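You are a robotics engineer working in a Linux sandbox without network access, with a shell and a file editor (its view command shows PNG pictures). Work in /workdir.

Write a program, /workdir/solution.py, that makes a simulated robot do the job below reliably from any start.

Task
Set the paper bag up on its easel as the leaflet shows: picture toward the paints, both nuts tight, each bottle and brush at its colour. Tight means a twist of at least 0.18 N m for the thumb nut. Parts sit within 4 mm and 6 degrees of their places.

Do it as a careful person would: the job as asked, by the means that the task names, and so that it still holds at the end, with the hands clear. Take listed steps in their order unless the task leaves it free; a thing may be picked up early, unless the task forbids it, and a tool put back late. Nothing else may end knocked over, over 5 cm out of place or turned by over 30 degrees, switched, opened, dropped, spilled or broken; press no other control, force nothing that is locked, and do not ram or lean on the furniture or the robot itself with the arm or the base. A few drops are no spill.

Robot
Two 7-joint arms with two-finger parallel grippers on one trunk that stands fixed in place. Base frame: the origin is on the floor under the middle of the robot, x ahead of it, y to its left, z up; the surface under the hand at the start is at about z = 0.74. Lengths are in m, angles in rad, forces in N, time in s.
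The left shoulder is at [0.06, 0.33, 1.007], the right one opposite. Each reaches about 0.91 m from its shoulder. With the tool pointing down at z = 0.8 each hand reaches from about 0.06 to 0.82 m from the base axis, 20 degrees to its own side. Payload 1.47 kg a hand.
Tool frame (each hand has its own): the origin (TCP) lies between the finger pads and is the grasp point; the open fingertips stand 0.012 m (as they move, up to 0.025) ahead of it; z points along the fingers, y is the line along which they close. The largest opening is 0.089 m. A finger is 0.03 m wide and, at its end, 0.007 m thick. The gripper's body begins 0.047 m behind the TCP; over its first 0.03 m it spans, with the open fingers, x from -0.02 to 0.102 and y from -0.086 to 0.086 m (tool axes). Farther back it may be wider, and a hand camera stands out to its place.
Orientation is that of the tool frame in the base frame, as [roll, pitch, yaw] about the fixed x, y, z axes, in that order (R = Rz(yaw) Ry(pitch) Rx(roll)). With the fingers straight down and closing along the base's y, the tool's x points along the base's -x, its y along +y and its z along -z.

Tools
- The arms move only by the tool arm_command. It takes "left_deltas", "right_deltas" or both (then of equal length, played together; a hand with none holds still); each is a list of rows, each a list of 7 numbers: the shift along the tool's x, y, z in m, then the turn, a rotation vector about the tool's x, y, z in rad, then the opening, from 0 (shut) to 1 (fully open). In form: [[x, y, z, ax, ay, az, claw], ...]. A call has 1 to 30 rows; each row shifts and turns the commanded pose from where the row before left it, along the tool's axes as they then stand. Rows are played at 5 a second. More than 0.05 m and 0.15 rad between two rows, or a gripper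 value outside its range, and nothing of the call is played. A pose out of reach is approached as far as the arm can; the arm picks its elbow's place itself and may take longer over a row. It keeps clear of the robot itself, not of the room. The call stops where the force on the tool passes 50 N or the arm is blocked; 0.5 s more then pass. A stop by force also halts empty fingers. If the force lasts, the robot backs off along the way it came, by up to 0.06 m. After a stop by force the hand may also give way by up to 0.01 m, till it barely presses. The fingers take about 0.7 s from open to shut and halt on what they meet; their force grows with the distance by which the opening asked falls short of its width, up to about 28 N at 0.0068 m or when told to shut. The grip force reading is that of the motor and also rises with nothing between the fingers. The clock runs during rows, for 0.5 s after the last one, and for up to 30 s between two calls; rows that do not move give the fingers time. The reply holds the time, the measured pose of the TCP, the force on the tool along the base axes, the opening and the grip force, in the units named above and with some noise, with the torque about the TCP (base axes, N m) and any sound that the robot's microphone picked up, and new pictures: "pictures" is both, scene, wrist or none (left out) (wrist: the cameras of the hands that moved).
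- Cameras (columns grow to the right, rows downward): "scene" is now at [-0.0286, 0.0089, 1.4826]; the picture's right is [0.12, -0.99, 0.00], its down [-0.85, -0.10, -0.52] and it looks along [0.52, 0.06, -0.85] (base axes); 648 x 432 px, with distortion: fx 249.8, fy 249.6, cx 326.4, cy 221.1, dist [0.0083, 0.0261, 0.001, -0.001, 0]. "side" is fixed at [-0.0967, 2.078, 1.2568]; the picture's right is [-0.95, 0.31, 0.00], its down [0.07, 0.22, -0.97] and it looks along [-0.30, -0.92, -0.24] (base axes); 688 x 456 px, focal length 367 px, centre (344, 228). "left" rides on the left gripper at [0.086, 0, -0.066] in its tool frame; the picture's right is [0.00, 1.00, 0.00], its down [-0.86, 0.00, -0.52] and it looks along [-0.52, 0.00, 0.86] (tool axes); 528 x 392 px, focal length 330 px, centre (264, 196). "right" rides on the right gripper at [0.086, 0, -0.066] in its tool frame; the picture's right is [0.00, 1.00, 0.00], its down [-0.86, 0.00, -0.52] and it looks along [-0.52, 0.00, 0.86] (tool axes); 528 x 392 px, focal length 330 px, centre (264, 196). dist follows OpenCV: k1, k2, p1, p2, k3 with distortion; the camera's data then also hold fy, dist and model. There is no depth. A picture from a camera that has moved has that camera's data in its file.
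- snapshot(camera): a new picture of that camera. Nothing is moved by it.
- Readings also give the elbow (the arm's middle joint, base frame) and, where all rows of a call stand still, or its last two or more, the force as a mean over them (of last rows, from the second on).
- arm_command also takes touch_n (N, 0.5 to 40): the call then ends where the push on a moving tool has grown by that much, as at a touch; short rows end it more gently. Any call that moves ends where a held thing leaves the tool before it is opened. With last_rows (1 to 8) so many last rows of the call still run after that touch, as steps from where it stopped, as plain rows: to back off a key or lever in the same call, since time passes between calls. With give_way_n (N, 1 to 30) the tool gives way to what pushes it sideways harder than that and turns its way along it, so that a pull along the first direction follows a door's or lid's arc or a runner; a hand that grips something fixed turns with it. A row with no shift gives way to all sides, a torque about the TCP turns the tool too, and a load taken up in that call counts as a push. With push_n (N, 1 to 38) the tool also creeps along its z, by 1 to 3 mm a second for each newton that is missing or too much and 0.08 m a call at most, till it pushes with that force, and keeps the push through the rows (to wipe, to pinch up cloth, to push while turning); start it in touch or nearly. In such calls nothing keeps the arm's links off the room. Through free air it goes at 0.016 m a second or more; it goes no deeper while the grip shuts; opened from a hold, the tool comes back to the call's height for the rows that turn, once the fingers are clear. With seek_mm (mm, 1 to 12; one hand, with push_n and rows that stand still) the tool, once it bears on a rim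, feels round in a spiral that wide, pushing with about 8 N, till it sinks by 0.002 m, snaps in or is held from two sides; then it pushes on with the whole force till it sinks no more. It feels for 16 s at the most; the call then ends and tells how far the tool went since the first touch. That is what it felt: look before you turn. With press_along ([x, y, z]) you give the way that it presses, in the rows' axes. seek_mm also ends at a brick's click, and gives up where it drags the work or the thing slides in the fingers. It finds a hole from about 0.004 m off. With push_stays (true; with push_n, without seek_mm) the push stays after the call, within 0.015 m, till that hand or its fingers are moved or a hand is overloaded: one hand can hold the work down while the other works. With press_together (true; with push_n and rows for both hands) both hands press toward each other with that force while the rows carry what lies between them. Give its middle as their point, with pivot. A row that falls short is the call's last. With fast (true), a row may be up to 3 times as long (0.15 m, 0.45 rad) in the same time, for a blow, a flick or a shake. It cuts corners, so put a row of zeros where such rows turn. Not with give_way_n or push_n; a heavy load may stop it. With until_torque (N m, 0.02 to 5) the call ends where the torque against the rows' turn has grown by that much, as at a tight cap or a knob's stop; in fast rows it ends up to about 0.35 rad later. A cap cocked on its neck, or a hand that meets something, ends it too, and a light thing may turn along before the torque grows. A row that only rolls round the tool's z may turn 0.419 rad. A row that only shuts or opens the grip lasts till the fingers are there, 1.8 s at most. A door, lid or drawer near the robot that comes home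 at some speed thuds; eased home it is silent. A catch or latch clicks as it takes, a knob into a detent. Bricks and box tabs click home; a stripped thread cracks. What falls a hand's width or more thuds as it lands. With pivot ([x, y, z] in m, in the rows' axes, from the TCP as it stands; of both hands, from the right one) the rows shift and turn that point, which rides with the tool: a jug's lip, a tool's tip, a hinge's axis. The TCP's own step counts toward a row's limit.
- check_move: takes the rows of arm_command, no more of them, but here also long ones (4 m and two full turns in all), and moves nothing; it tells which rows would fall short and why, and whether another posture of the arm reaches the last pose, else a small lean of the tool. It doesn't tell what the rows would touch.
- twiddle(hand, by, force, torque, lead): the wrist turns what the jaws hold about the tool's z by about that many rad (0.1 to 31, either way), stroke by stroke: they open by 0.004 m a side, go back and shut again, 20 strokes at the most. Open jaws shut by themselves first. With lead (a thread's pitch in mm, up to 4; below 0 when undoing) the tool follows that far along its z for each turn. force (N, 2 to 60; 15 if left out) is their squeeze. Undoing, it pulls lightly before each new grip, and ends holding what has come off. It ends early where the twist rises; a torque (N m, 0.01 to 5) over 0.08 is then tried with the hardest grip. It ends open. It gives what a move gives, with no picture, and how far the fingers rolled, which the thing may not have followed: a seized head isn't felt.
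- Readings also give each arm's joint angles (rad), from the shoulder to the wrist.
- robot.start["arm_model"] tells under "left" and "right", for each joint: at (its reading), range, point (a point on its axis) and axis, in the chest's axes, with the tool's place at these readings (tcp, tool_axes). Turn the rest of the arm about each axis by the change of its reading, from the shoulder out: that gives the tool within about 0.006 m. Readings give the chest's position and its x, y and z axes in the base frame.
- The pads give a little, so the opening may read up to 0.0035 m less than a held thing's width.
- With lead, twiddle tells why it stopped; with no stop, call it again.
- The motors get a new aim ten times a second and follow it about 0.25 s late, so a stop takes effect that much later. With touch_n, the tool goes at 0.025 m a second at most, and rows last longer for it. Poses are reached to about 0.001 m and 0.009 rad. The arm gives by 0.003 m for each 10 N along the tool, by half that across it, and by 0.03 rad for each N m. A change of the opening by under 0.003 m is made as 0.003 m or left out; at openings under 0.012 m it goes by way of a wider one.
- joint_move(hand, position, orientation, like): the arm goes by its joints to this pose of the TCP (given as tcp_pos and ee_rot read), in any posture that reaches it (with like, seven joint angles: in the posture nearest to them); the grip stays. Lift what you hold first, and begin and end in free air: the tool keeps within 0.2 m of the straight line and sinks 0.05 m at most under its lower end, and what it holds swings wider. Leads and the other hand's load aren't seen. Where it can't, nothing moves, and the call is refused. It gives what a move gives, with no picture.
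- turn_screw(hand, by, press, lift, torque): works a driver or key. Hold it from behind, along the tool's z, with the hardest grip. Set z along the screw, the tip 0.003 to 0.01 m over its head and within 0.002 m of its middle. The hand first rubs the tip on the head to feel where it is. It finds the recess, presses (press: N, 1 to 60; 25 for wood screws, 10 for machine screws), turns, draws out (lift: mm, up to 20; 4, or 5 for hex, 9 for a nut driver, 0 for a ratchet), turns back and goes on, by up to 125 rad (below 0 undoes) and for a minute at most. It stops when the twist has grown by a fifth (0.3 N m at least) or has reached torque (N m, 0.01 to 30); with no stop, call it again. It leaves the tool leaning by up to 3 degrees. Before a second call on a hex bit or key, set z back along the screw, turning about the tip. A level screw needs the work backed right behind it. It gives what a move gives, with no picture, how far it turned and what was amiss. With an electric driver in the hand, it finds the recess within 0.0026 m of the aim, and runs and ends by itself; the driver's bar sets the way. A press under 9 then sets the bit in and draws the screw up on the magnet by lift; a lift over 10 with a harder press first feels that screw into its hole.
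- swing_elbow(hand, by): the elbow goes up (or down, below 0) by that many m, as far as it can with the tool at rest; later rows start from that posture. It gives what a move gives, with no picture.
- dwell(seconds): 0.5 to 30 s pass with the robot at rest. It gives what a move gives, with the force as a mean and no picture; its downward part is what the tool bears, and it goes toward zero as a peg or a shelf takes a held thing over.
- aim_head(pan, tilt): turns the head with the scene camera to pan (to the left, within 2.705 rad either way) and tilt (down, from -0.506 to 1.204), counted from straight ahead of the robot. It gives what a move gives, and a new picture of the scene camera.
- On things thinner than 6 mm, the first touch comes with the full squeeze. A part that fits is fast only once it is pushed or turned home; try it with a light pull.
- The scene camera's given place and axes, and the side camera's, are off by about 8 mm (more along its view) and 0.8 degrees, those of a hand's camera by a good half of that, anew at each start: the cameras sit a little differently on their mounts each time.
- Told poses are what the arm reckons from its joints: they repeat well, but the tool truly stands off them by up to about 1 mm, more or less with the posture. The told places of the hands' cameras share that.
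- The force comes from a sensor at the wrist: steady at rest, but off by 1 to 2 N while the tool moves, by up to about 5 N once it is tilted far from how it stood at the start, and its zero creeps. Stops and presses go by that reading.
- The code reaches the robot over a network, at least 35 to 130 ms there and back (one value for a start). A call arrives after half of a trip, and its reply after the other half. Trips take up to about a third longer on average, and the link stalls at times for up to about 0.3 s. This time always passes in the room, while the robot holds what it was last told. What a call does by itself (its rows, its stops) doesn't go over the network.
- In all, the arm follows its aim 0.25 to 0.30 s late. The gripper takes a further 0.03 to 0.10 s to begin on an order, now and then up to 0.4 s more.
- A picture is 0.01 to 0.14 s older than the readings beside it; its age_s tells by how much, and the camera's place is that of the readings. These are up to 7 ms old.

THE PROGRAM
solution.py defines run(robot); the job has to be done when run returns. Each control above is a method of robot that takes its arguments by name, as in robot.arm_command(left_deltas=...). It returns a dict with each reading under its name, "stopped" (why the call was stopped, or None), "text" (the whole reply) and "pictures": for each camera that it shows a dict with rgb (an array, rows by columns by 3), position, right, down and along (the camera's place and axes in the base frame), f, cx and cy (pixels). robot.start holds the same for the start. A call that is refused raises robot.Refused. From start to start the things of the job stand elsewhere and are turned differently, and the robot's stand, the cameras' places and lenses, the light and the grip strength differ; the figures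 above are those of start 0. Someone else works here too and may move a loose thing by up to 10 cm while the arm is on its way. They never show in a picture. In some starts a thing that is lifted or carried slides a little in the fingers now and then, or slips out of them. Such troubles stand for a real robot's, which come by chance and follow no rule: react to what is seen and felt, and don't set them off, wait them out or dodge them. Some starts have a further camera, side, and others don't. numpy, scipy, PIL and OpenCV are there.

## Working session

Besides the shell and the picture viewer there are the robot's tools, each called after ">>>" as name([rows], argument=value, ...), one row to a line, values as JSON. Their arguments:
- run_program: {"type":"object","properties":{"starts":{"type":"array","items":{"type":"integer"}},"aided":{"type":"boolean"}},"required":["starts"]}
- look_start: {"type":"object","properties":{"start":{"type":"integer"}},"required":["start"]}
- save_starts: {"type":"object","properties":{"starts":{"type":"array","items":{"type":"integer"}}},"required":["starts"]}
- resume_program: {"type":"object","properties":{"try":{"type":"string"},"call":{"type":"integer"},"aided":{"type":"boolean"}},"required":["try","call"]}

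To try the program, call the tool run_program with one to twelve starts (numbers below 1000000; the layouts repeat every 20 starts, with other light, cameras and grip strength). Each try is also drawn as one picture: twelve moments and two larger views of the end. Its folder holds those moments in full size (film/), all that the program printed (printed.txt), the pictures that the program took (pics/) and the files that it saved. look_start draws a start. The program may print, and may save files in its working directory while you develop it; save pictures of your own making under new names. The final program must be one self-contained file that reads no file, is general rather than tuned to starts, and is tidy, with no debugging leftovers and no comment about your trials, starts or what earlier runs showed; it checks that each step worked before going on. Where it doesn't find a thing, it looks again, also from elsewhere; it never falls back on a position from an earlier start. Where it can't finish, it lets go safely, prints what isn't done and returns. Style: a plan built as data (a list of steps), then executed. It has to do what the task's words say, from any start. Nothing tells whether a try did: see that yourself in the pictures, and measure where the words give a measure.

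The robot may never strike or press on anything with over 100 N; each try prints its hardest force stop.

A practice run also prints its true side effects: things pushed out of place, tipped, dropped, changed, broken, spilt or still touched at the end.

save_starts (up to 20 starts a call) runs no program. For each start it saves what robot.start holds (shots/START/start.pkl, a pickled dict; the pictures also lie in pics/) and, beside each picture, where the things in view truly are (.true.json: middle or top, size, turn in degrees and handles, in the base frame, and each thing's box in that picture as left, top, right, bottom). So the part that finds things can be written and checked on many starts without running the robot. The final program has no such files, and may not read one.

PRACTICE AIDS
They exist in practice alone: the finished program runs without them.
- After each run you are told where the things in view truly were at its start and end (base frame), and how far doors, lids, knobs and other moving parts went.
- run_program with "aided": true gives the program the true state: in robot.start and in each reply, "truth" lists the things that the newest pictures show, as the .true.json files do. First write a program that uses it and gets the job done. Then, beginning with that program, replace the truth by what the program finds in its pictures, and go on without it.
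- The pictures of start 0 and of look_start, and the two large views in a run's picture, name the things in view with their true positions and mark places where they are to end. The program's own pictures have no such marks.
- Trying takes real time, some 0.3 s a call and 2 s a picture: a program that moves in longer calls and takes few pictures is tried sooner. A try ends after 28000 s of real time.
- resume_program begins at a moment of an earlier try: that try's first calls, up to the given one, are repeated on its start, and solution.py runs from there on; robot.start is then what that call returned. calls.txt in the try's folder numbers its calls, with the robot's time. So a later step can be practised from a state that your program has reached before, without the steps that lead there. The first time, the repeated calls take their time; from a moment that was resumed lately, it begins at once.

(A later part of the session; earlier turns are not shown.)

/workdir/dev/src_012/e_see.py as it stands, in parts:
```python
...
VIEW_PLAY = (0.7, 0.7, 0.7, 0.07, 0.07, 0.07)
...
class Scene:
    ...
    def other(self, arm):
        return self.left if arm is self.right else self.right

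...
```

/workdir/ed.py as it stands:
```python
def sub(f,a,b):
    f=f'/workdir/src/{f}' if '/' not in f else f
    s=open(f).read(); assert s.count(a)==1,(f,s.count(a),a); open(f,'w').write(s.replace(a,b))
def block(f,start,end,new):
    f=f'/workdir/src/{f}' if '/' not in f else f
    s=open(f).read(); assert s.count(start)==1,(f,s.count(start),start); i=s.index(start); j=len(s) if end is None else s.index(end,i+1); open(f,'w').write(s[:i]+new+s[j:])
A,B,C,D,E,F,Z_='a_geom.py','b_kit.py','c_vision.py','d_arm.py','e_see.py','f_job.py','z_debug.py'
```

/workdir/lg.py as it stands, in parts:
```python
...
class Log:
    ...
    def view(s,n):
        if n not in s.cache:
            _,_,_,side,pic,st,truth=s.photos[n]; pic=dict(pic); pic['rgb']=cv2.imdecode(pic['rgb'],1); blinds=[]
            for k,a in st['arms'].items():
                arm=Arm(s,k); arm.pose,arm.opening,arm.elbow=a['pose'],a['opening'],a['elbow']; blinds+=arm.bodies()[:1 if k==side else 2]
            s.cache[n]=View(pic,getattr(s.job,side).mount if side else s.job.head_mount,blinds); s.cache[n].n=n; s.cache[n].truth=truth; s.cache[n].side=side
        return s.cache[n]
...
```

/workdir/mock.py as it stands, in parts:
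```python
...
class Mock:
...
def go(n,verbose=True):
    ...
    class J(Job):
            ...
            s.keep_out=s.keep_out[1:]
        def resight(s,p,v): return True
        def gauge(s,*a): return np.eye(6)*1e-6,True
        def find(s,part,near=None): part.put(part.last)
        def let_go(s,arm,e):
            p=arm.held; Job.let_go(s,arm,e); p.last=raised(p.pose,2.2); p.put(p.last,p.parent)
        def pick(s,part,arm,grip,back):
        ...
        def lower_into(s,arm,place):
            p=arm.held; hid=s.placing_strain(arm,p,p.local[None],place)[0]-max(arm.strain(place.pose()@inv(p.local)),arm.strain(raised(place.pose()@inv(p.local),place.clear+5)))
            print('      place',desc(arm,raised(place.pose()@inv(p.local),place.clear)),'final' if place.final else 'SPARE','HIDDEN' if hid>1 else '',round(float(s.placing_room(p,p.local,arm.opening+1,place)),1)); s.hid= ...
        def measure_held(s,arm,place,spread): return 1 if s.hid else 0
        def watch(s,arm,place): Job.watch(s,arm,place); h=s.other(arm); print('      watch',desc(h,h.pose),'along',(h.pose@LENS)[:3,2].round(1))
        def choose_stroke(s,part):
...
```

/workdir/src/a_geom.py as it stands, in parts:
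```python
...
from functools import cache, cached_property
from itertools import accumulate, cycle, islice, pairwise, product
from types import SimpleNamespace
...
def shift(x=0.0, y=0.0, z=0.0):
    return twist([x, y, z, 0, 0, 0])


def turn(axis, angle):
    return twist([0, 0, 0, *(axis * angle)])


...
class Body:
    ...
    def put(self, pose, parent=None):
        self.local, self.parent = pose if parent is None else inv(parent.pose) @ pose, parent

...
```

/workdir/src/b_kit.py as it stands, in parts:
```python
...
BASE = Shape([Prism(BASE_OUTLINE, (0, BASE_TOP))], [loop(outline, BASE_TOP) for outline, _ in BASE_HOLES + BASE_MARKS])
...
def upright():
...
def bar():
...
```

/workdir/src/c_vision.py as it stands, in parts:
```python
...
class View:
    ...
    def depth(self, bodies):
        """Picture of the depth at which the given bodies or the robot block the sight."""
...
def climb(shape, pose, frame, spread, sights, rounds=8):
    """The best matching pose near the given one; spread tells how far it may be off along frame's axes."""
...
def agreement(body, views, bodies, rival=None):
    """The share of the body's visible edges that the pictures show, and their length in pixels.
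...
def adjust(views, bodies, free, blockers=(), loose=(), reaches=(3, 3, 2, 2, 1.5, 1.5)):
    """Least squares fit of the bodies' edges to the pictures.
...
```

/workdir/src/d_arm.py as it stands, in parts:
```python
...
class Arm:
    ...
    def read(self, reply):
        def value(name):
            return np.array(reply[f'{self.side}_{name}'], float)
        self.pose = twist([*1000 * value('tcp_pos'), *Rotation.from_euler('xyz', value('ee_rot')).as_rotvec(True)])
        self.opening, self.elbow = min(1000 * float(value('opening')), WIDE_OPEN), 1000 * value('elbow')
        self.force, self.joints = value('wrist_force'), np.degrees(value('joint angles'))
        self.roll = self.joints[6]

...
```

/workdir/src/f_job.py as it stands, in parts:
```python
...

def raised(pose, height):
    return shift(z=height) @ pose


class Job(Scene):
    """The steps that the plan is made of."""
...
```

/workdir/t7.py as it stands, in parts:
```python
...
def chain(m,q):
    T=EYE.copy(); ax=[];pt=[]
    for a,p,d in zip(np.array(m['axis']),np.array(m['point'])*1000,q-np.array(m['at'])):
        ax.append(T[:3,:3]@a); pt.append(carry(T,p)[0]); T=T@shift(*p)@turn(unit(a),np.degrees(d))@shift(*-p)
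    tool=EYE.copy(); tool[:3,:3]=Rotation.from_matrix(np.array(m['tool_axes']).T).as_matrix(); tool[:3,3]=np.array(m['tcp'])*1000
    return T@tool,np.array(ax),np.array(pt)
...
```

```bash
cd /workdir && python - <<'EOF'
from ed import *
block(E,"    def gauge(","    def resight(",'''    def follow_base(self, views):
        """Finds the base anew if the pictures do not show it where it was.  Returns whether it has moved."""
        known, (share, length) = self.base.local, agreement(self.base, views, self.things())
        if share > 0.5 or length < 300:
            return False
        sights = [(view, view.depth([self.racks, *(arm.held for arm in self.arms if arm.held)])) for view in views]
        for start in chain([known], (pose for fit, pose in map(spot_base, views) if fit > 0.5)):
            start = raised(start, known[2, 3] - start[2, 3])
            self.base.put(climb(BASE, start, start, (6, 6, 0, 0, 0, 1.5), sights, 12)[0])
            if agreement(self.base, views, self.things())[0] > max(share + 0.15, 0.45):
                return True
        self.base.put(known)
        return False

    def gauge(self, part, views, frame, spread, wide=None):
        """Fits the part and the easel together, so that the cameras' errors drop out.

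        spread tells how far the part may be off along frame's axes.  A pose as far off as wide
        is taken instead if the pictures clearly show it.  Returns whether the part shows.
        """
        posts = [each for each in self.parts.values() if each.seated and each is not part and each.kind in (upright(), bar())]
        things, loose = self.things(), dict.fromkeys(views, VIEW_PLAY)
        known = {body: body.local for body in (self.base, *posts, part)}

        def fit(pose=None):
            for body, local in known.items():
                body.local = local
            if pose is not None:
                part.put(pose, part.parent)
            free = {self.base: (self.base.pose, (0.7, 0.7, 0.1, 0.01, 0.01, 0.2)),
                    **{each: (each.pose, (0.25, 0.25, 0.1, 0.2, 0.2, 0.3)) for each in posts}, part: (frame, spread)}
            adjust(views, list(known), free, things, loose)
            return part.pose

        def rating(pose, rival):
            part.put(pose, part.parent)
            return agreement(part, views, things, rival)

        def evidence(pose):
            share, length = rating(pose, pose @ shift(z=5))
            return (share - 0.4) * length

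        best = fit()
        if self.follow_base(views):
            known[self.base] = self.base.local
            best = fit()
        if wide is not None:
            far, _ = climb(part.shape, best, frame, wide, [(view, view.depth(self.things(part))) for view in views], 12)
            far = fit(max((far @ shift(z=z) for z in np.arange(-3 * wide[2], 3 * wide[2], 1.2)), key=evidence))
            (share, length), (rival_share, _) = rating(far, best), rating(best, far)
            best = far if length > 40 and share > max(rival_share + 0.15, 0.5) else fit()
        share, length = rating(best, None)
        return share > 0.55 and length > 40

''')
sub(A,"accumulate, cycle","accumulate, chain, cycle")
sub(F,'''def raised(pose, height):
    return shift(z=height) @ pose


''','')
sub(A,'''def turn(axis, angle):''','''def raised(pose, height):
    return shift(z=height) @ pose


def turn(axis, angle):''')
s=open('mock.py').read()
s=s.replace("def gauge(s,*a): return np.eye(6)*1e-6,True","def gauge(s,*a): return True").replace("        def measure_held(s,arm,place,spread): return 1 if s.hid else 0\n","").replace("p.last=raised(p.pose,2.2)","p.last=raised(p.pose,3.2)")
s=s.replace("h=s.other(arm); print('      watch',","h=s.other(arm); print('      watch','NONE' if h.parked else '',").replace("place.clear+5","place.clear+p.slide")
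open('mock.py','w').write(s)
EOF
(python mock.py 1 0 1 2 3 4 5 6 7 8 9 > v/m1.txt 2>&1 & python mock.py 1 10 11 12 13 14 15 16 17 18 19 > v/m2.txt 2>&1; wait); cat v/m1.txt v/m2.txt | grep -E "^start|Trying|Not done|NONE|SPARE|LIMIT|STRAIGHT|Error|line" | cut -c1-170
```

```text
Trying to screw on the right nut: the left hand finds no place to go to
Trying to screw on the right nut: the left hand finds no place to go to
start 0 robot time 832 calls 327 cpu 33 swings 13 limits set() elbow y rel -534
   LIMIT right [  1. -25.  -3. 127.  -1.  79. 178.] r tilt 0 cam [-1. -0.  0.] slack 246 roll 177 bend 79 [ 409. -346. 1056.] ['park', 'go_to_best', 'travel', 'play']
      watch NONE l tilt 0 cam [-0.5  0.9 -0. ] slack 215 roll 79 bend 90 along [ 0.3 -0.4 -0.9]
start 1 robot time 833 calls 327 cpu 16 swings 8 limits {('left', 0), ('left', 1), ('left', 2), ('right', 6)} elbow y rel -433
   LIMIT left [-126.   -6.  178.  119.  -79.   18.   33.] l tilt 53 cam [-0.2 -0.9  0.4] slack 229 roll 18 bend 18 [ 442. -155. 1011.] ['park', 'go_to_best', 'travel', 'p
      watch NONE l tilt 0 cam [-0.9  0.5 -0. ] slack 215 roll 109 bend 90 along [ 0.4 -0.3 -0.9]
start 2 robot time 814 calls 326 cpu 16 swings 6 limits {('left', 0), ('left', 2)} elbow y rel -370
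   LIMIT right [-129.   -6.  175.  127.  -52.   31.  119.] r tilt 36 cam [ 0.7 -0.5  0.5] slack 249 roll 116 bend 32 [474.  26. 915.] ['pick', 'pick', 'park', 'go_to_best
Trying to lay the bar on: the right hand finds no place to go to
Trying to lay the bar on: the right hand finds no place to go to
Trying to lay the bar on: the right hand finds no place to go to
Trying to lay the bar on: the right hand finds no place to go to
Trying to lay the bar on: the right hand finds no place to go to
Trying to stand the red bottle: the right hand finds no place to go to
Trying to stand the red bottle: the right hand finds no place to go to
Trying to stand the red bottle: the right hand finds no place to go to
Trying to stand the red bottle: the right hand finds no place to go to
Trying to stand the red bottle: the right hand finds no place to go to
Trying to stand the green bottle: the right hand finds no place to go to
Trying to stand the green bottle: the right hand finds no place to go to
Trying to stand the green bottle: the right hand finds no place to go to
Trying to stand the green bottle: the right hand finds no place to go to
Trying to stand the green bottle: the right hand finds no place to go to
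Trying to stand the black brush: the right hand finds no place to go to
Trying to stand the black brush: the right hand finds no place to go to
Trying to stand the black brush: the right hand finds no place to go to
Trying to stand the black brush: the right hand finds no place to go to
Trying to stand the black brush: the right hand finds no place to go to
Trying to stand the blue brush: the right hand finds no place to go to
Trying to stand the blue brush: the right hand finds no place to go to
Trying to stand the blue brush: the right hand finds no place to go to
Trying to stand the blue brush: the right hand finds no place to go to
Trying to stand the blue brush: the right hand finds no place to go to
Trying to look the easel over: the right hand finds no place to go to
Trying to look the easel over: the right hand finds no place to go to
Trying to look the easel over: the right hand finds no place to go to
Trying to look the easel over: the right hand finds no place to go to
Trying to look the easel over: the right hand finds no place to go to
Trying to take the hands clear: the right hand finds no place to go to
Trying to take the hands clear: the right hand finds no place to go to
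Trying to take the hands clear: the right hand finds no place to go to
Trying to take the hands clear: the right hand finds no place to go to
Trying to take the hands clear: the right hand finds no place to go to
Not done: lay the bar on, screw on the left nut, screw on the right nut, stand the red bottle, stand the green bottle, stand the black brush, stand the blue brush, look t
start 3 robot time 1262 calls 76 cpu 71 swings 355 limits {('right', 2), ('right', 0)} elbow y rel -631
   LIMIT left [-111.  -23.  179.  120.  -82.   49.  103.] l tilt 54 cam [ 0.5 -0.5  0.7] slack 220 roll 100 bend 49 [ 391. -125.  842.] ['pick', 'pick', 'park', 'go_to_be
      watch NONE l tilt 0 cam [0.5 0.9 0. ] slack 215 roll 19 bend 90 along [-0.3 -0.4 -0.9]
start 4 robot time 803 calls 325 cpu 16 swings 5 limits {('left', 0), ('left', 2)} elbow y rel -317
   LIMIT right [-134.  -12.  176.  120.  -50.   29.  113.] r tilt 36 cam [ 0.7 -0.5  0.5] slack 219 roll 110 bend 30 [523.  26. 915.] ['pick', 'pick', 'park', 'go_to_best
Trying to stand the red bottle: the right hand has no clear way
Trying to stand the red bottle: the right hand has no clear way
Trying to stand the red bottle: the right hand has no clear way
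Trying to stand the red bottle: the right hand has no clear way
Trying to stand the red bottle: the right hand has no clear way
Trying to stand the green bottle: the right hand has no clear way
Trying to stand the green bottle: the right hand has no clear way
Trying to stand the green bottle: the right hand has no clear way
Trying to stand the green bottle: the right hand has no clear way
Trying to stand the green bottle: the right hand has no clear way
Trying to stand the black brush: the right hand has no clear way
Trying to stand the black brush: the right hand has no clear way
Trying to stand the black brush: the right hand has no clear way
Trying to stand the black brush: the right hand has no clear way
Trying to stand the black brush: the right hand has no clear way
Trying to stand the blue brush: the right hand has no clear way
Trying to stand the blue brush: the right hand has no clear way
Trying to stand the blue brush: the right hand has no clear way
Trying to stand the blue brush: the right hand has no clear way
Trying to stand the blue brush: the right hand has no clear way
Trying to look the easel over: the right hand finds no place to go to
Trying to look the easel over: the right hand finds no place to go to
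Trying to look the easel over: the right hand finds no place to go to
Trying to look the easel over: the right hand finds no place to go to
Trying to look the easel over: the right hand finds no place to go to
      place r tilt 10 cam [ 0.5 -0.9 -0.2] slack 227 roll 84 bend 44 SPARE  0.2
Trying to take the hands clear: the right hand has no clear way
      place r tilt 10 cam [ 0.5 -0.9 -0.2] slack 227 roll 84 bend 44 SPARE  0.2
Trying to take the hands clear: the right hand has no clear way
      place r tilt 10 cam [ 0.5 -0.9 -0.2] slack 227 roll 84 bend 44 SPARE  0.2
Trying to take the hands clear: the right hand has no clear way
      place r tilt 10 cam [ 0.5 -0.9 -0.2] slack 227 roll 84 bend 44 SPARE  0.2
Trying to take the hands clear: the right hand has no clear way
      place r tilt 10 cam [ 0.5 -0.9 -0.2] slack 227 roll 84 bend 44 SPARE  0.2
Trying to take the hands clear: the right hand has no clear way
Not done: stand the red bottle, stand the green bottle, stand the black brush, stand the blue brush, look the easel over, take the hands clear.
start 5 robot time 1036 calls 289 cpu 225 swings 111 limits {('right', 2), ('right', 5), ('right', 0), ('right', 4)} elbow y rel -637
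   LIMIT left [-118.  -25.  179.  117.  -85.   45.  100.] l tilt 54 cam [ 0.5 -0.5  0.7] slack 209 roll 97 bend 45 [ 444. -116.  845.] ['pick', 'pick', 'park', 'go_to_bes
start 6 robot time 826 calls 331 cpu 16 swings 6 limits {('left', 0), ('left', 2)} elbow y rel -506
   LIMIT left [-132.  -29.  180.  111.  -93.   37.   98.] l tilt 54 cam [ 0.5 -0.5  0.7] slack 188 roll 93 bend 37 [543. -77. 844.] ['pick', 'pick', 'park', 'go_to_best',
start 7 robot time 914 calls 429 cpu 15 swings 7 limits {('left', 0), ('left', 2), ('left', 3)} elbow y rel -332
   LIMIT left [-127.  -24.  180.  119.  -93.   40.  101.] l tilt 54 cam [ 0.5 -0.5  0.7] slack 217 roll 97 bend 40 [493. -75. 845.] ['pick', 'pick', 'park', 'go_to_best',
start 8 robot time 893 calls 359 cpu 16 swings 15 limits {('left', 0), ('left', 1), ('left', 2), ('left', 4)} elbow y rel -332
      watch NONE l tilt 0 cam [ 0.9  0.5 -0. ] slack 214 roll -11 bend 90 along [-0.4 -0.3 -0.9]
   LIMIT left [-116.   -8.  178.  122.  -16.   35.  -75.] l tilt 18 cam [-0.8 -0.5 -0.2] slack 228 roll -75 bend 36 [ 330. -138.  908.] ['park', 'go_to_best', 'travel', '
start 9 robot time 785 calls 322 cpu 14 swings 5 limits {('left', 0), ('left', 2)} elbow y rel -314
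   LIMIT right [-208.   33.  180.  122.    1.   91.   31.] r tilt 0 cam [ 0.5 -0.8  0. ] slack 224 roll 31 bend 91 [ 331. -466. 1120.] ['lower_into', 'lower_into', 'line_
Trying to screw on the left nut: the right hand finds no place to go to
start 10 robot time 850 calls 330 cpu 26 swings 16 limits {('right', 2), ('right', 4), ('right', 0), ('right', 1)} elbow y rel -652
   LIMIT left [-108.  -25.  179.  102.  -69.   87.   69.] l tilt 72 cam [ 0.6 -0.7  0.5] slack 149 roll 68 bend 88 [437. -77. 982.] ['move', 'travel', 'play']
      watch NONE l tilt 0 cam [ 0.5  0.9 -0. ] slack 215 roll 19 bend 90 along [-0.3 -0.4 -0.9]
Trying to look the easel over: the left hand finds no place to go to
Trying to look the easel over: the left hand finds no place to go to
Trying to look the easel over: the left hand finds no place to go to
Trying to look the easel over: the left hand finds no place to go to
Trying to look the easel over: the left hand finds no place to go to
Trying to take the hands clear: the left hand finds no place to go to
Trying to take the hands clear: the left hand finds no place to go to
Trying to take the hands clear: the left hand finds no place to go to
Trying to take the hands clear: the left hand finds no place to go to
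Trying to take the hands clear: the left hand finds no place to go to
Not done: look the easel over, take the hands clear.
start 11 robot time 1087 calls 323 cpu 32 swings 106 limits {('left', 0), ('left', 2), ('left', 6)} elbow y rel -444
Trying to slide the bag in: the right hand finds no place to go to
   LIMIT right [-207.   33.  180.  122.    1.   91.  121.] r tilt 0 cam [-0.8 -0.5 -0. ] slack 224 roll 121 bend 91 [ 330. -467. 1120.] ['lower_into', 'lower_into', 'line
Trying to lay the bar on: the right hand finds no place to go to
Trying to lay the bar on: the right hand finds no place to go to
Trying to lay the bar on: the right hand finds no place to go to
Trying to lay the bar on: the right hand finds no place to go to
Trying to lay the bar on: the right hand finds no place to go to
Trying to stand the red bottle: the right hand finds no place to go to
Trying to stand the red bottle: the right hand finds no place to go to
Trying to stand the red bottle: the right hand finds no place to go to
Trying to stand the red bottle: the right hand finds no place to go to
Trying to stand the red bottle: the right hand finds no place to go to
Trying to stand the green bottle: the right hand finds no place to go to
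Trying to stand the green bottle: the right hand finds no place to go to
Trying to stand the green bottle: the right hand finds no place to go to
Trying to stand the green bottle: the right hand finds no place to go to
Trying to stand the green bottle: the right hand finds no place to go to
Trying to stand the black brush: the right hand finds no place to go to
Trying to stand the black brush: the right hand finds no place to go to
Trying to stand the black brush: the right hand finds no place to go to
Trying to stand the black brush: the right hand finds no place to go to
Trying to stand the black brush: the right hand finds no place to go to
Trying to stand the blue brush: the right hand finds no place to go to
Trying to stand the blue brush: the right hand finds no place to go to
Trying to stand the blue brush: the right hand finds no place to go to
Trying to stand the blue brush: the right hand finds no place to go to
Trying to stand the blue brush: the right hand finds no place to go to
Trying to look the easel over: the right hand finds no place to go to
Trying to look the easel over: the right hand finds no place to go to
Trying to look the easel over: the right hand finds no place to go to
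Trying to look the easel over: the right hand finds no place to go to
Trying to look the easel over: the right hand finds no place to go to
Trying to take the hands clear: the right hand finds no place to go to
Trying to take the hands clear: the right hand finds no place to go to
Trying to take the hands clear: the right hand finds no place to go to
Trying to take the hands clear: the right hand finds no place to go to
Trying to take the hands clear: the right hand finds no place to go to
Not done: lay the bar on, screw on the left nut, screw on the right nut, stand the red bottle, stand the green bottle, stand the black brush, stand the blue brush, look t
start 12 robot time 213 calls 77 cpu 70 swings 7 limits {('right', 2), ('right', 0)} elbow y rel -662
   LIMIT right [-140.  -23.  177.  115.  -59.   23.  150.] r tilt 36 cam [ 0.4 -0.9  0.3] slack 202 roll 144 bend 24 [563.  18. 854.] ['pick', 'pick', 'park', 'go_to_best
Trying to screw on the left nut: the right hand finds no place to go to
start 13 robot time 947 calls 334 cpu 21 swings 38 limits {('right', 2), ('left', 0), ('right', 0), ('left', 2)} elbow y rel -478
   LIMIT right [-127.  -17.  179.  108.  -10.   49. -122.] r tilt 10 cam [-1.   0.  -0.2] slack 169 roll -122 bend 49 [429.  96. 902.] ['pick', 'pick', 'move', 'travel', 
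start 14 robot time 807 calls 328 cpu 16 swings 9 limits {('right', 2)} elbow y rel -486
   LIMIT left [-123.  -30.  180.  110.  -86.   43.   96.] l tilt 54 cam [ 0.5 -0.5  0.7] slack 179 roll 93 bend 43 [ 492. -127.  846.] ['pick', 'pick', 'park', 'go_to_bes
      watch NONE l tilt 0 cam [-0.  1.  0.] slack 215 roll 49 bend 90 along [ 0.  -0.5 -0.9]
start 15 robot time 833 calls 351 cpu 18 swings 6 limits {('left', 0), ('left', 2)} elbow y rel -282
   LIMIT right [ 502.  126. -418.  122.   94. -188.  -72.] r tilt 26 cam [ 0.5 -0.9  0. ] slack 381 roll 87 bend 17 [ 437. -128.  916.] ['pick', 'pick', 'park', 'go_to_be
Trying to screw on the left nut: the left hand has no clear way
Trying to screw on the left nut: the left hand has no clear way
Trying to screw on the left nut: the left hand has no clear way
Trying to screw on the left nut: the left hand has no clear way
Trying to screw on the left nut: the left hand has no clear way
Trying to stand the blue brush: the right hand has no clear way
Trying to stand the blue brush: the right hand has no clear way
Trying to stand the blue brush: the right hand has no clear way
Trying to stand the blue brush: the right hand has no clear way
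Trying to stand the blue brush: the right hand has no clear way
      place r tilt 10 cam [-0.9  0.5 -0.2] slack 193 roll -132 bend 46 SPARE  0.1
      watch NONE l tilt 0 cam [-0.9  0.5 -0. ] slack 215 roll 109 bend 90 along [ 0.4 -0.3 -0.9]
Not done: screw on the left nut, stand the blue brush.
start 16 robot time 826 calls 266 cpu 52 swings 36 limits {('left', 0), ('right', 0), ('left', 2)} elbow y rel -607
   LIMIT right [-207.   33.  180.  122.    1.   91.   91.] r tilt 0 cam [-0.5 -0.9 -0. ] slack 224 roll 91 bend 91 [ 330. -467. 1120.] ['lower_into', 'lower_into', 'line_
Trying to screw on the left nut: the right hand finds no place to go to
Trying to screw on the left nut: the right hand finds no place to go to
Trying to screw on the left nut: the left hand has no clear way
Trying to screw on the left nut: the left hand has no clear way
      watch NONE r tilt 0 cam [0. 1. 0.] slack 234 roll -107 bend 93 along [ 0.  -0.5 -0.9]
      watch NONE r tilt 0 cam [0. 1. 0.] slack 234 roll -107 bend 93 along [ 0.  -0.5 -0.9]
Trying to stand the red bottle: the right hand has no clear way
Trying to stand the red bottle: the right hand has no clear way
Trying to stand the red bottle: the right hand has no clear way
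Trying to stand the red bottle: the right hand has no clear way
Trying to stand the red bottle: the right hand has no clear way
Trying to stand the green bottle: the right hand has no clear way
Trying to stand the green bottle: the right hand has no clear way
Trying to stand the green bottle: the right hand has no clear way
Trying to stand the green bottle: the right hand has no clear way
Trying to stand the green bottle: the right hand has no clear way
Trying to stand the black brush: the right hand has no clear way
Trying to stand the black brush: the right hand has no clear way
Trying to stand the black brush: the right hand has no clear way
Trying to stand the black brush: the right hand has no clear way
Trying to stand the black brush: the right hand has no clear way
Trying to stand the blue brush: the right hand has no clear way
Trying to stand the blue brush: the right hand has no clear way
Trying to stand the blue brush: the right hand has no clear way
Trying to stand the blue brush: the right hand has no clear way
Trying to stand the blue brush: the right hand has no clear way
Trying to look the easel over: the right hand finds no place to go to
Trying to look the easel over: the right hand finds no place to go to
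Trying to look the easel over: the right hand finds no place to go to
Trying to look the easel over: the right hand finds no place to go to
Trying to look the easel over: the right hand finds no place to go to
Not done: stand the red bottle, stand the green bottle, stand the black brush, stand the blue brush, look the easel over.
start 17 robot time 735 calls 249 cpu 132 swings 39 limits {('right', 2), ('right', 6), ('right', 0), ('right', 1)} elbow y rel -617
   LIMIT right [-114.  -41.  180.   98.  -94.   59.  135.] r tilt 69 cam [0.4 0.  0.9] slack 137 roll 133 bend 59 [478. 192. 840.] ['pick', 'pick', 'move', 'travel', 'pla
start 18 robot time 805 calls 329 cpu 19 swings 8 limits {('right', 2), ('left', 0), ('right', 0), ('left', 2)} elbow y rel -533
   LIMIT left [-124.  -23.  180.  108.  -98.   53.   68.] l tilt 72 cam [ 0.2 -0.9  0.5] slack 173 roll 66 bend 53 [ 543. -120.  971.] ['park', 'go_to_best', 'travel', 'p
start 19 robot time 843 calls 333 cpu 16 swings 8 limits {('left', 4), ('left', 0), ('left', 1), ('left', 2)} elbow y rel -417
```

```bash
cd /workdir; ls; ls dev src; wc -l src/*; cat build.sh
```

```text
build.sh
dev
dims.py
dump.py
dv.py
ed.py
lg.py
mock.py
mont.py
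pics
pk.py
runs
shots
solution.py
src
start0
t1.py
t10.py
t11.py
t12.py
t13.py
t14.py
t15.py
t16.py
t2.py
t3.py
t4.py
t5.py
t6.py
t7.py
t8.py
t9.py
v
dev:
e1.py
e2.py
e3.py
e4.py
e5.py
e6.py
e7.py
e8.py
lib0.py
lib1.py
src_012
x_ctrl.py

src:
a_geom.py
b_kit.py
c_vision.py
d_arm.py
e_see.py
f_job.py
z_debug.py
  246 src/a_geom.py
  187 src/b_kit.py
  236 src/c_vision.py
  196 src/d_arm.py
  329 src/e_see.py
  446 src/f_job.py
  107 src/z_debug.py
 1747 total
#!/bin/bash
# build.sh final | dev [extra python line]
cd /workdir; cat src/[a-y]_*.py > solution.py
if [ "$1" != final ]; then cat src/z_debug.py >> solution.py; echo "$2" >> solution.py; fi
python -c "exec(open('solution.py').read())" && wc -l solution.py
```

```bash
cd /workdir; cat src/a_geom.py src/b_kit.py
```

```text
"""Sets the paper bag up on its easel as the leaflet shows.

Every part has a small rigid model.  The models are fitted to the hand cameras'
pictures, grips and paths are chosen against them, and each part is seated by
sight and touch and checked afterwards.  Lengths are in mm, angles in degrees,
poses are 4x4 matrices in the robot's base frame.
"""
from contextlib import suppress
from functools import cache, cached_property
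from itertools import accumulate, chain, cycle, islice, pairwise, product
from types import SimpleNamespace

import cv2
import numpy as np
from numpy.linalg import inv, norm
from scipy.spatial.transform import Rotation

EYE = np.eye(4)
X, Y, Z = np.eye(3)
RANDOM = np.random.default_rng(0)


class Trouble(Exception):
    """A step did not go as planned."""


class NoWay(Trouble):
    """An arm cannot get to where it was to go; it has not set out."""


# ------------------------------------------------------------------ geometry

def twist(step):
    """Pose(s) from a shift and a rotation vector, given as six numbers each."""
    step = np.asarray(step, float)
    pose = np.tile(EYE, step.shape[:-1] + (1, 1))
    turns = Rotation.from_rotvec(step[..., 3:].reshape(-1, 3), degrees=True)
    pose[..., :3, :3] = turns.as_matrix().reshape(step.shape[:-1] + (3, 3))
    pose[..., :3, 3] = step[..., :3]
    return pose


def untwist(pose):
    turns = Rotation.from_matrix(pose[..., :3, :3].reshape(-1, 3, 3)).as_rotvec(degrees=True)
    return np.concatenate([pose[..., :3, 3], turns.reshape(pose.shape[:-2] + (3,))], -1)


def shift(x=0.0, y=0.0, z=0.0):
    return twist([x, y, z, 0, 0, 0])


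def raised(pose, height):
    return shift(z=height) @ pose


def turn(axis, angle):
    return twist([0, 0, 0, *(axis * angle)])


def rotate(pose, vectors):
    return np.asarray(vectors) @ np.swapaxes(pose[..., :3, :3], -1, -2)


def carry(pose, points):
    return rotate(pose, points) + pose[..., None, :3, 3]


def unit(vectors):
    return vectors / np.maximum(norm(vectors, axis=-1, keepdims=True), 1e-9)


def dot(a, b):
    return np.einsum('...i,...i', a, b)


def angle_between(a, b):
    return np.degrees(np.arccos(np.clip(dot(unit(a), unit(b)), -1, 1)))


def heading(pose):
    return np.degrees(np.arctan2(pose[1, 0] - pose[0, 1], pose[0, 0] + pose[1, 1]))


def levelled(pose):
    return shift(*pose[:3, 3]) @ turn(Z, heading(pose))


def ring(diameter, sides, at=(0, 0)):
    angles = (np.arange(sides) + 0.5) * 2 * np.pi / sides
    return np.c_[np.cos(angles), np.sin(angles)] * diameter / 2 + at


def oblong(xs, ys):
    return np.array([(xs[0], ys[0]), (xs[1], ys[0]), (xs[1], ys[1]), (xs[0], ys[1])], float)


def span(size, middle=0.0):
    return middle - size / 2, middle + size / 2


def edge(a, b, face, other_face=None, smooth=False):
    """Samples along an edge: point, step, both faces' normals, and if it shows as an outline only."""
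    a, b = np.asarray(a, float), np.asarray(b, float)
    count = max(1, round(norm(b - a) / 3))
    points = a + (np.arange(count)[:, None] + 0.5) / count * (b - a)
    rest = np.r_[(b - a) / count, face, face if other_face is None else other_face, smooth]
    return np.c_[points, np.tile(rest, (count, 1))]


def loop(outline, z, face=Z, frame=EYE):
    """Edge samples round a hole or a mark in a flat face."""
    corners = carry(frame, np.c_[outline, np.full(len(outline), z)])
    return np.vstack([edge(a, b, rotate(frame, face)) for a, b in zip(corners, np.roll(corners, -1, 0))])


def band(diameter, z):
    """Edge samples round a drum, where its colour changes."""
    corners = ring(diameter, 24)
    return np.vstack([edge((*a, z), (*b, z), unit(np.r_[a + b, 0])) for a, b in zip(corners, np.roll(corners, -1, 0))])


class Prism:
    """A convex solid: an outline drawn out along frame's z, with its planes, edges and painted skin."""

    def __init__(self, outline, zs, colour=None, drawn=True, smooth=False, rims=True, taper=1, frame=EYE):
        self.colour, self.drawn = colour, drawn
        low, high = (carry(frame, np.c_[outline * scale, np.full(len(outline), z)]) for z, scale in zip(zs, (1, taper)))
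        self.corners, up = np.vstack([low, high]), frame[:3, 2]
        sides = np.roll(low, -1, 0) - low
        normals = unit(np.cross(sides, up))
        faces = np.vstack([normals[np.linspace(0, len(low), 8, endpoint=False).astype(int)], up, -up])
        self.planes = np.c_[faces, -(self.corners @ faces.T).max(0)]
        self.planes[:8, 3] *= 0.965 if smooth else 1
        edges, self.patches = [], []
        for a, b, side, normal, before in zip(low, high, sides, normals, np.roll(normals, 1, 0)):
            edges.append(edge(a, b, normal, before, smooth))
            self.patches.append((a, side, b - a, normal, 1))
            for corner, step, middle, out in ((a, side, low.mean(0), -up), (b, side * taper, high.mean(0), up)):
                edges += [edge(corner, corner + step, normal, out)] * rims
                self.patches.append((middle, corner - middle, corner + step - middle, out, 0.5))
        self.edges = np.vstack(edges)

    def skin(self, count):
        """Evenly scattered surface samples: point, normal, area."""
        areas = np.array([share * norm(np.cross(u, v)) for _, u, v, _, share in self.patches])
        rows = []
        for k, i in enumerate(np.searchsorted(np.cumsum(areas), (np.arange(count) + 0.5) / count * areas.sum())):
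            a, u, v, normal, share = self.patches[i]
            s, t = (0.5 + k * np.array([0.7549, 0.5698])) % 1
            if share < 1 and s + t > 1:
                s, t = 1 - s, 1 - t
            rows.append(np.r_[a + s * u + t * v, normal, areas.sum() / count])
        return np.array(rows)


def box(xs, ys, zs, colour=None, drawn=True):
    return Prism(oblong(xs, ys), zs, colour, drawn=drawn)


def drum(diameter, zs, colour=None, **looks):
    return Prism(ring(diameter, 24), zs, colour, smooth=True, **looks)


class Shape:
    """Prisms that make up one rigid thing, with the further edges and the paint on their faces."""

    def __init__(self, prisms, lines=(), paint=()):
        self.planes = np.array([prism.planes for prism in prisms])
        self.corners = np.vstack([prism.corners for prism in prisms])
        self.middle = (self.corners.min(0) + self.corners.max(0)) / 2
        self.rims = np.vstack([prism.edges[::3, :3] for prism in prisms] + [self.corners])
        self.edges = np.vstack([np.zeros((0, 13)), *lines])
        self.skins = [(coat.colour, coat.skin(40)) for coat in paint]
        for k, prism in enumerate(prisms):
            others, edges = np.delete(self.planes, k, 0), prism.edges
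            for out, back in ((6, 9), (9, 6)):
                beside = edges[:, :3] + 0.3 * edges[:, out:out + 3] - 0.1 * edges[:, back:back + 3]
                edges = edges[(gaps(others, beside) > 0).all(-1)]
            if prism.drawn:
                self.edges = np.vstack([self.edges, edges])
            if prism.colour:
                skin = prism.skin(120 // len(prisms) + 30)
                self.skins.append((prism.colour, skin[(gaps(others, skin[:, :3] + 0.3 * skin[:, 3:6]) > 0).all(-1)]))


def gaps(planes, points):
    """How far each point is outside each solid."""
    flat, widest = points.reshape(-1, 3), -np.inf
    for face in np.swapaxes(planes, 0, 1):
        widest = np.maximum(widest, flat @ face[:, :3].T + face[:, 3])
    return widest.reshape(points.shape[:-1] + (len(planes),))


def clearance(balls, radii, planes):
    """The least distance to the solids, for each set of balls; anything over 60 counts as 60."""
    least = np.full(len(balls), 60.0)
    for first in range(0, len(balls), 24):
        some = balls[first:first + 24]
        bounds = np.array(list(product(*zip(some.min((0, 1)), some.max((0, 1))))))
        near = planes[(planes[..., :3] @ bounds.T + planes[..., 3:]).min(-1).max(-1) < 60 + radii.max()]
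        if len(near):
            apart = gaps(near.astype(np.float32), some.astype(np.float32)).min(-1) - radii
            least[first:first + 24] = np.minimum(apart.min(-1), 60)
    return least


def entry(planes, origin, points):
    """The share of the way from origin to each point at which it first enters a solid from outside."""
    first = np.full(len(points), np.inf)
    for solid in planes:
        start = solid[:, :3] @ origin + solid[:, 3]
        if start.max() < 0:
            continue
        rate = solid[:, :3] @ (points - origin).T + 1e-9
        shares = -start[:, None] / rate
        enter = np.where(rate < 0, shares, 0).max(0)
        first = np.where((enter < np.where(rate > 0, shares, np.inf).min(0)) & (enter < first), enter, first)
    return first


class Body:
    """A shape at a pose, which rides on its parent if it has one.  local is None while it is not found."""

    def __init__(self, shape, local=None, parent=None):
        self.shape, self.local, self.parent = shape, local, parent

    @property
    def pose(self):
        return self.local if self.parent is None else self.parent.pose @ self.local

    def put(self, pose, parent=None):
        self.local, self.parent = pose if parent is None else inv(parent.pose) @ pose, parent

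    @property
    def planes(self):
        return self.shape.planes @ inv(self.pose)

    @property
    def middle(self):
        return carry(self.pose, self.shape.middle)[0]


def planes_of(bodies):
    return np.concatenate([np.zeros((0, 10, 4))] + [body.planes for body in bodies])


# ------------------------------------------------------------------ the hand

DOWN = np.diag([-1.0, 1, -1, 1])
LENS = shift(86, 0, -66) @ turn(Y, -31.2) @ turn(Z, 90)
WIDE_OPEN = 89


def fingertip(opening):
    """How far the fingertips stand ahead of the tool's point."""
    return np.sqrt(55 ** 2 - (opening / 2 - 9) ** 2) - 29.9


@cache
def hand(opening):
    """The gripper as boxes, and the same filled with balls for measuring clearances."""
    tip, pad = fingertip(opening), opening / 2
    finger = [(15, 0, 6.5, -14, 0), (15, 0, 13, -48, -14), (15, 3, 23, -68, -42), (8, 15, 45, -92, -58)]
    boxes = [((-x, x), sorted([side * (pad + inner), side * (pad + outer)]), (tip + back, tip + front))
             for x, inner, outer, back, front in finger for side in (1, -1)]
    boxes += [(span(46), span(100), (-80, -47)), (span(74), span(104), (-150, -80)),
              ((-60, -37), span(40), (-120, -80)), ((72, 114), span(28), (-100, -60)),
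              ((37, 85), span(12), (-135, -90)), (span(84), span(84), (-290, -150))]
    balls = []
    for limits in np.array(boxes, float):
        sizes = limits[:, 1] - limits[:, 0]
        radius = min(sizes.min() / 2, 25)
        counts = np.ceil((sizes - 2 * radius) / max(1.3 * radius, 7)).astype(int) + 1
        steps = [np.linspace(low + radius, high - radius, count) for (low, high), count in zip(limits, counts)]
        balls += [(*centre, radius) for centre in product(*steps)] + [(*corner, 0) for corner in product(*limits)]
    return SimpleNamespace(shape=Shape([box(*limits, drawn=False) for limits in boxes]), balls=np.array(balls))


def hand_clearance(tools, opening, planes):
    balls = hand(round(opening)).balls
    return clearance(carry(tools, balls[:, :3]), balls[:, 3], planes)


def grips_on(shape, width, spots, yaws, pitches, depths, sides=(0,), play=8):
    """The ways to hold a shape: the tool's pose in its frame, the jaws' width, their play, and a cost."""
    ways = np.array(list(product(range(len(spots)), yaws, pitches, depths, sides)), float)
    spot, none = np.array(spots, float)[ways[:, 0].astype(int)], np.zeros(len(ways))
    tools = (twist(np.c_[spot, none, none, ways[:, 1]]) @ twist(np.c_[none, none, none, none, -ways[:, 2], none])
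             @ DOWN @ twist(np.c_[ways[:, 4], none, ways[:, 3] - fingertip(width), none, none, none]))
    pad = np.array(list(product(np.arange(-13, 14, 2), [width / 2 - 1], fingertip(width) - np.arange(1, 38, 2))))
    area = 4.0 * (gaps(shape.planes, carry(tools, pad)).min(-1) < 0).sum(-1)
    fit = (area >= 40) & (hand_clearance(tools, width + 2 * play, shape.planes) > min(play, 4) - 1)
    cost = 120 / area.clip(1, 200) + norm(spot[:, :2], axis=1) / 60 + abs(ways[:, 4]) / 20 + 4 / play
    return [SimpleNamespace(tool=tool, width=width, play=play, cost=price) for tool, price in zip(tools[fit], cost[fit])]


# ------------------------------------------------------------------- the kit
# Each thing has its origin in the middle of its underside, x to the back of the easel and y to the left.

TABLE_HEIGHT, BOARD_THICKNESS, RACK_TOP, RACK_FLOOR = 740, 9, 22, 4
BASE_TOP, WELL_FLOOR, POST_X, POST_Y, WELL_X = 30, 10, 35, 73.5, -35
POST_HEIGHT, STUD_HEIGHT, BAR_THICKNESS, NUT_HEIGHT, NUT_RISE = 191, 21, 10, 14, 6
POST_TOP = WELL_FLOOR + POST_HEIGHT
WELLS = {'red': (100, 33.4, (190, 60, 50)), 'green': (40, 33.4, (60, 110, 75)),
         'black': (-55, 13, (60, 60, 60)), 'blue': (-105, 13, (70, 100, 180))}
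FACING_FRONT = turn(Y, -90)
ALL_ROUND, PITCHES = range(0, 360, 30), range(-80, 81, 10)

BASE_OUTLINE = oblong(span(140), span(270))
BASE_HOLES = [(outline, (110, 80, 50)) for outline in
              [oblong(span(24.8, POST_X), span(24.8, y)) for y in (POST_Y, -POST_Y)]
              + [ring(size, 24, (WELL_X, y)) for y, size, _ in WELLS.values()]]
BASE_MARKS = [(oblong(span(7.9, -62.6), span(23.4, y)), rgb) for y, _, rgb in WELLS.values()]
BASE = Shape([Prism(BASE_OUTLINE, (0, BASE_TOP))], [loop(outline, BASE_TOP) for outline, _ in BASE_HOLES + BASE_MARKS])

BOARD = Shape([box(span(330, -20), span(820), (-BOARD_THICKNESS, 0))])
RACKS = Shape([box(span(50, -35), span(180, 280), (0, RACK_TOP)), box(span(60, 70), span(220, 280), (0, RACK_TOP)),
               box(span(40, 70), span(150, -275), (0, RACK_TOP))])
TABLE = Shape([box((-235, 600), span(2000), (-99, -BOARD_THICKNESS), drawn=False)])
KEEP_OUT = [Shape([box(*limits, drawn=False)]) for limits in
            [((185, 600), (-600, 150), (-9, 270)), ((-20, 600), (465, 900), (-9, 115)),
             ((270, 600), span(2000), (-9, 999)), (span(3000), (-999, -660), (-9, 999))]]
UNKNOWN_ROOM = Shape([box((200, 999), span(2000), (0, 990), drawn=False), box(span(2000), (-999, -560), (0, 2000), drawn=False)])
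UNSURVEYED = Shape([box((-235, 185), span(1000), (0, 110), drawn=False)])


class Kind:
    """A kind of part: how it can be held and lie, which turns about z leave it alike, and if it can be flipped."""

    def __init__(self, shape, grips, colour, rests, yaws=(0, 180), flips=False):
        self.shape, self.grips, self.colour, self.rests = shape, grips, colour, np.array(rests)
        self.yaws, self.flips, self.round = yaws, flips, yaws is ALL_ROUND


@cache
def upright():
    half, groove, top = 11.8, 3.4, POST_HEIGHT
    shape = Shape([box((-half, -groove), span(2 * half), (0, top), 'pine'), box((groove, half), span(2 * half), (0, top), 'pine'),
                   box(span(2 * groove), span(12), (20, top), drawn=False), box(span(2 * groove), span(2 * half), (0, 20)),
                   drum(6, (top, top + STUD_HEIGHT))])
    grips = grips_on(shape, 24, [(0, 0, 175), (0, 0, 150), (0, 0, 110)], range(0, 360, 90), PITCHES, [18])
    return Kind(shape, grips, 'pine', [EYE, turn(Y, 90), turn(Y, 90) @ turn(Z, 90)])


@cache
def bag():
    handle = [(170, -29.5), (190, -29.5), (205, -23), (214, -8), (214, 8), (205, 23), (190, 29.5), (170, 29.5)]
    shape = Shape([box(span(4.8), span(132.6), (0, 170)), Prism(np.array(handle), span(5), drawn=False, frame=FACING_FRONT)],
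                  [loop(oblong((10, 160), span(119.6)), 2.4, frame=FACING_FRONT)],
                  [box((-2.4, -2.3), ys, zs, colour) for colour, ys, zs in
                   [('pine', span(132), (0, 10)), ('blue', span(119), (10, 20)), ('pine', span(132), (160, 170))]
                   + [(colour, span(6.4, side * y), (10, 160)) for side in (1, -1) for colour, y in (('pine', 63), ('blue', 56.6))]])
    grips = grips_on(shape, 5, [(0, y, 165) for y in (-30, 0, 30)], (90, 270), PITCHES, [14])
    by_handle = grips_on(shape, 5, [(0, y, 204) for y in (-12, 0, 12)], (90, 270), range(-80, 81, 5), [12, 20])
    for grip in by_handle:
        grip.cost += 2.5
    return Kind(shape, grips + by_handle, 'blue', [turn(Y, 90), turn(Y, -90)], yaws=(0,))


@cache
def bar():
    zs = 0, BAR_THICKNESS
    shape = Shape([box(xs, span(77), zs, 'teal') for xs in ((-13.9, -6), (6, 13.9))]
                  + [box(span(27.8), ys, zs, 'teal') for ys in ((-98, -38.5), (38.5, 98))],
                  [loop(ring(7.8, 12, (0, y)), z, face) for y in (POST_Y, -POST_Y) for z, face in zip(zs, (-Z, Z))])
    pitches, depths = range(-50, 51, 10), np.arange(-12, 4, 1.5)
    grips = grips_on(shape, 28, [(0, y, 5) for y in (-50, -25, 0, 25, 50)], (90, 270), pitches, depths)
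    by_rail = grips_on(shape, 8, [(-10, 0, 5), (10, 0, 5)], (90, 270), pitches, depths, play=2.6)
    return Kind(shape, grips + by_rail, 'teal', [EYE, turn(Y, 90)], flips=True)


@cache
def nut():
    zs = 0, NUT_HEIGHT
    shape = Shape([drum(27.6, zs, 'ochre')], [loop(ring(6, 12), z, face) for z, face in zip(zs, (-Z, Z))])
    grips = grips_on(shape, 27, [(0, 0, 7)], ALL_ROUND, range(-60, 61, 10), (-2, 0.5, 3, 5.2), (-7, 0, 7), play=7)
    return Kind(shape, grips, 'ochre', [EYE, turn(Y, 45), turn(Y, 90)], yaws=ALL_ROUND, flips=True)


@cache
def bottle(colour):
    size, stripes = 31.7, (1.5, 5.3, 24.3, 40.6, 63.8, 68)
    shape = Shape([drum(25.2, (77.2, 99.8), 'white'), drum(size, (68, 77.2), colour, rims=False, taper=0.86),
                   drum(29, (0, 1.5), drawn=False)]
                  + [drum(size, zs, paint, rims=False) for zs, paint in zip(pairwise(stripes), cycle((colour, 'black')))],
                  [band(size, z) for z in stripes[:-1]] + [band(25.2, 77.6)])
    grips = (grips_on(shape, 25, [(0, 0, 90)], ALL_ROUND, range(-30, 31, 10), [8])
             + grips_on(shape, size, [(0, 0, 60)], ALL_ROUND, PITCHES, [10, 14]))
    return Kind(shape, grips, colour, [EYE, turn(Y, 90)], yaws=ALL_ROUND)


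@cache
def brush(colour):
    shape = Shape([drum(11.4, (0, 85), colour), drum(11.4, (85, 103.5), colour, rims=False, taper=0.91),
                   drum(10.3, (103.5, 129.5), rims=False, taper=0.91), drum(10, (129.5, 150), drawn=False)],
                  [band(10.4, 103.5), band(9.4, 129.3)])
    grips = grips_on(shape, 11.4, [(0, 0, 100), (0, 0, 85)], ALL_ROUND, PITCHES, [4, 10])
    return Kind(shape, grips, colour, [turn(Y, 90)], yaws=ALL_ROUND)


class Part(Body):
    """A part with its place on the base, the heights over that at which it enters and is clear, and its rack."""

    def __init__(self, name, sort, place, depth, clear, rack=None, slide=20):
        super().__init__(sort.shape)
        self.name, self.kind, self.place, self.depth, self.clear = name, sort, shift(*place), depth, clear
        self.rack, self.slide = rack and shift(*rack, RACK_FLOOR), slide
        self.seated = self.tight = False
        self.hold = self.last_seen = None

    def lose(self):
        if self.local is not None:
            self.last_seen = self.middle
        self.seated = self.tight = False
        self.put(None)


def kit():
    well, groove = BASE_TOP - WELL_FLOOR, POST_TOP - BASE_TOP
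    nut_z, stud = POST_TOP + BAR_THICKNESS + NUT_RISE, STUD_HEIGHT - BAR_THICKNESS - NUT_RISE
    parts = [Part('right upright', upright(), (POST_X, -POST_Y, WELL_FLOOR), well, well + 14, (-35, 235)),
             Part('left upright', upright(), (POST_X, POST_Y, WELL_FLOOR), well, well + 14, (-35, 325)),
             Part('bag', bag(), (POST_X, 0, BASE_TOP), groove, groove + STUD_HEIGHT + 10, (71, 280), slide=8),
             Part('bar', bar(), (POST_X, 0, POST_TOP), STUD_HEIGHT, 53),
             Part('left nut', nut(), (POST_X, POST_Y, nut_z), stud, stud + 14),
             Part('right nut', nut(), (POST_X, -POST_Y, nut_z), stud, stud + 14)]
    parts += [Part(f'{colour} bottle', bottle(colour), (WELL_X, WELLS[colour][0], WELL_FLOOR), well, well + 14)
              for colour in ('red', 'green')]
    parts += [Part(f'{colour} brush', brush(colour), (WELL_X, WELLS[colour][0], WELL_FLOOR), well, well + 14, (70, y))
              for colour, y in (('black', -315), ('blue', -235))]
    return {part.name: part for part in parts}
```

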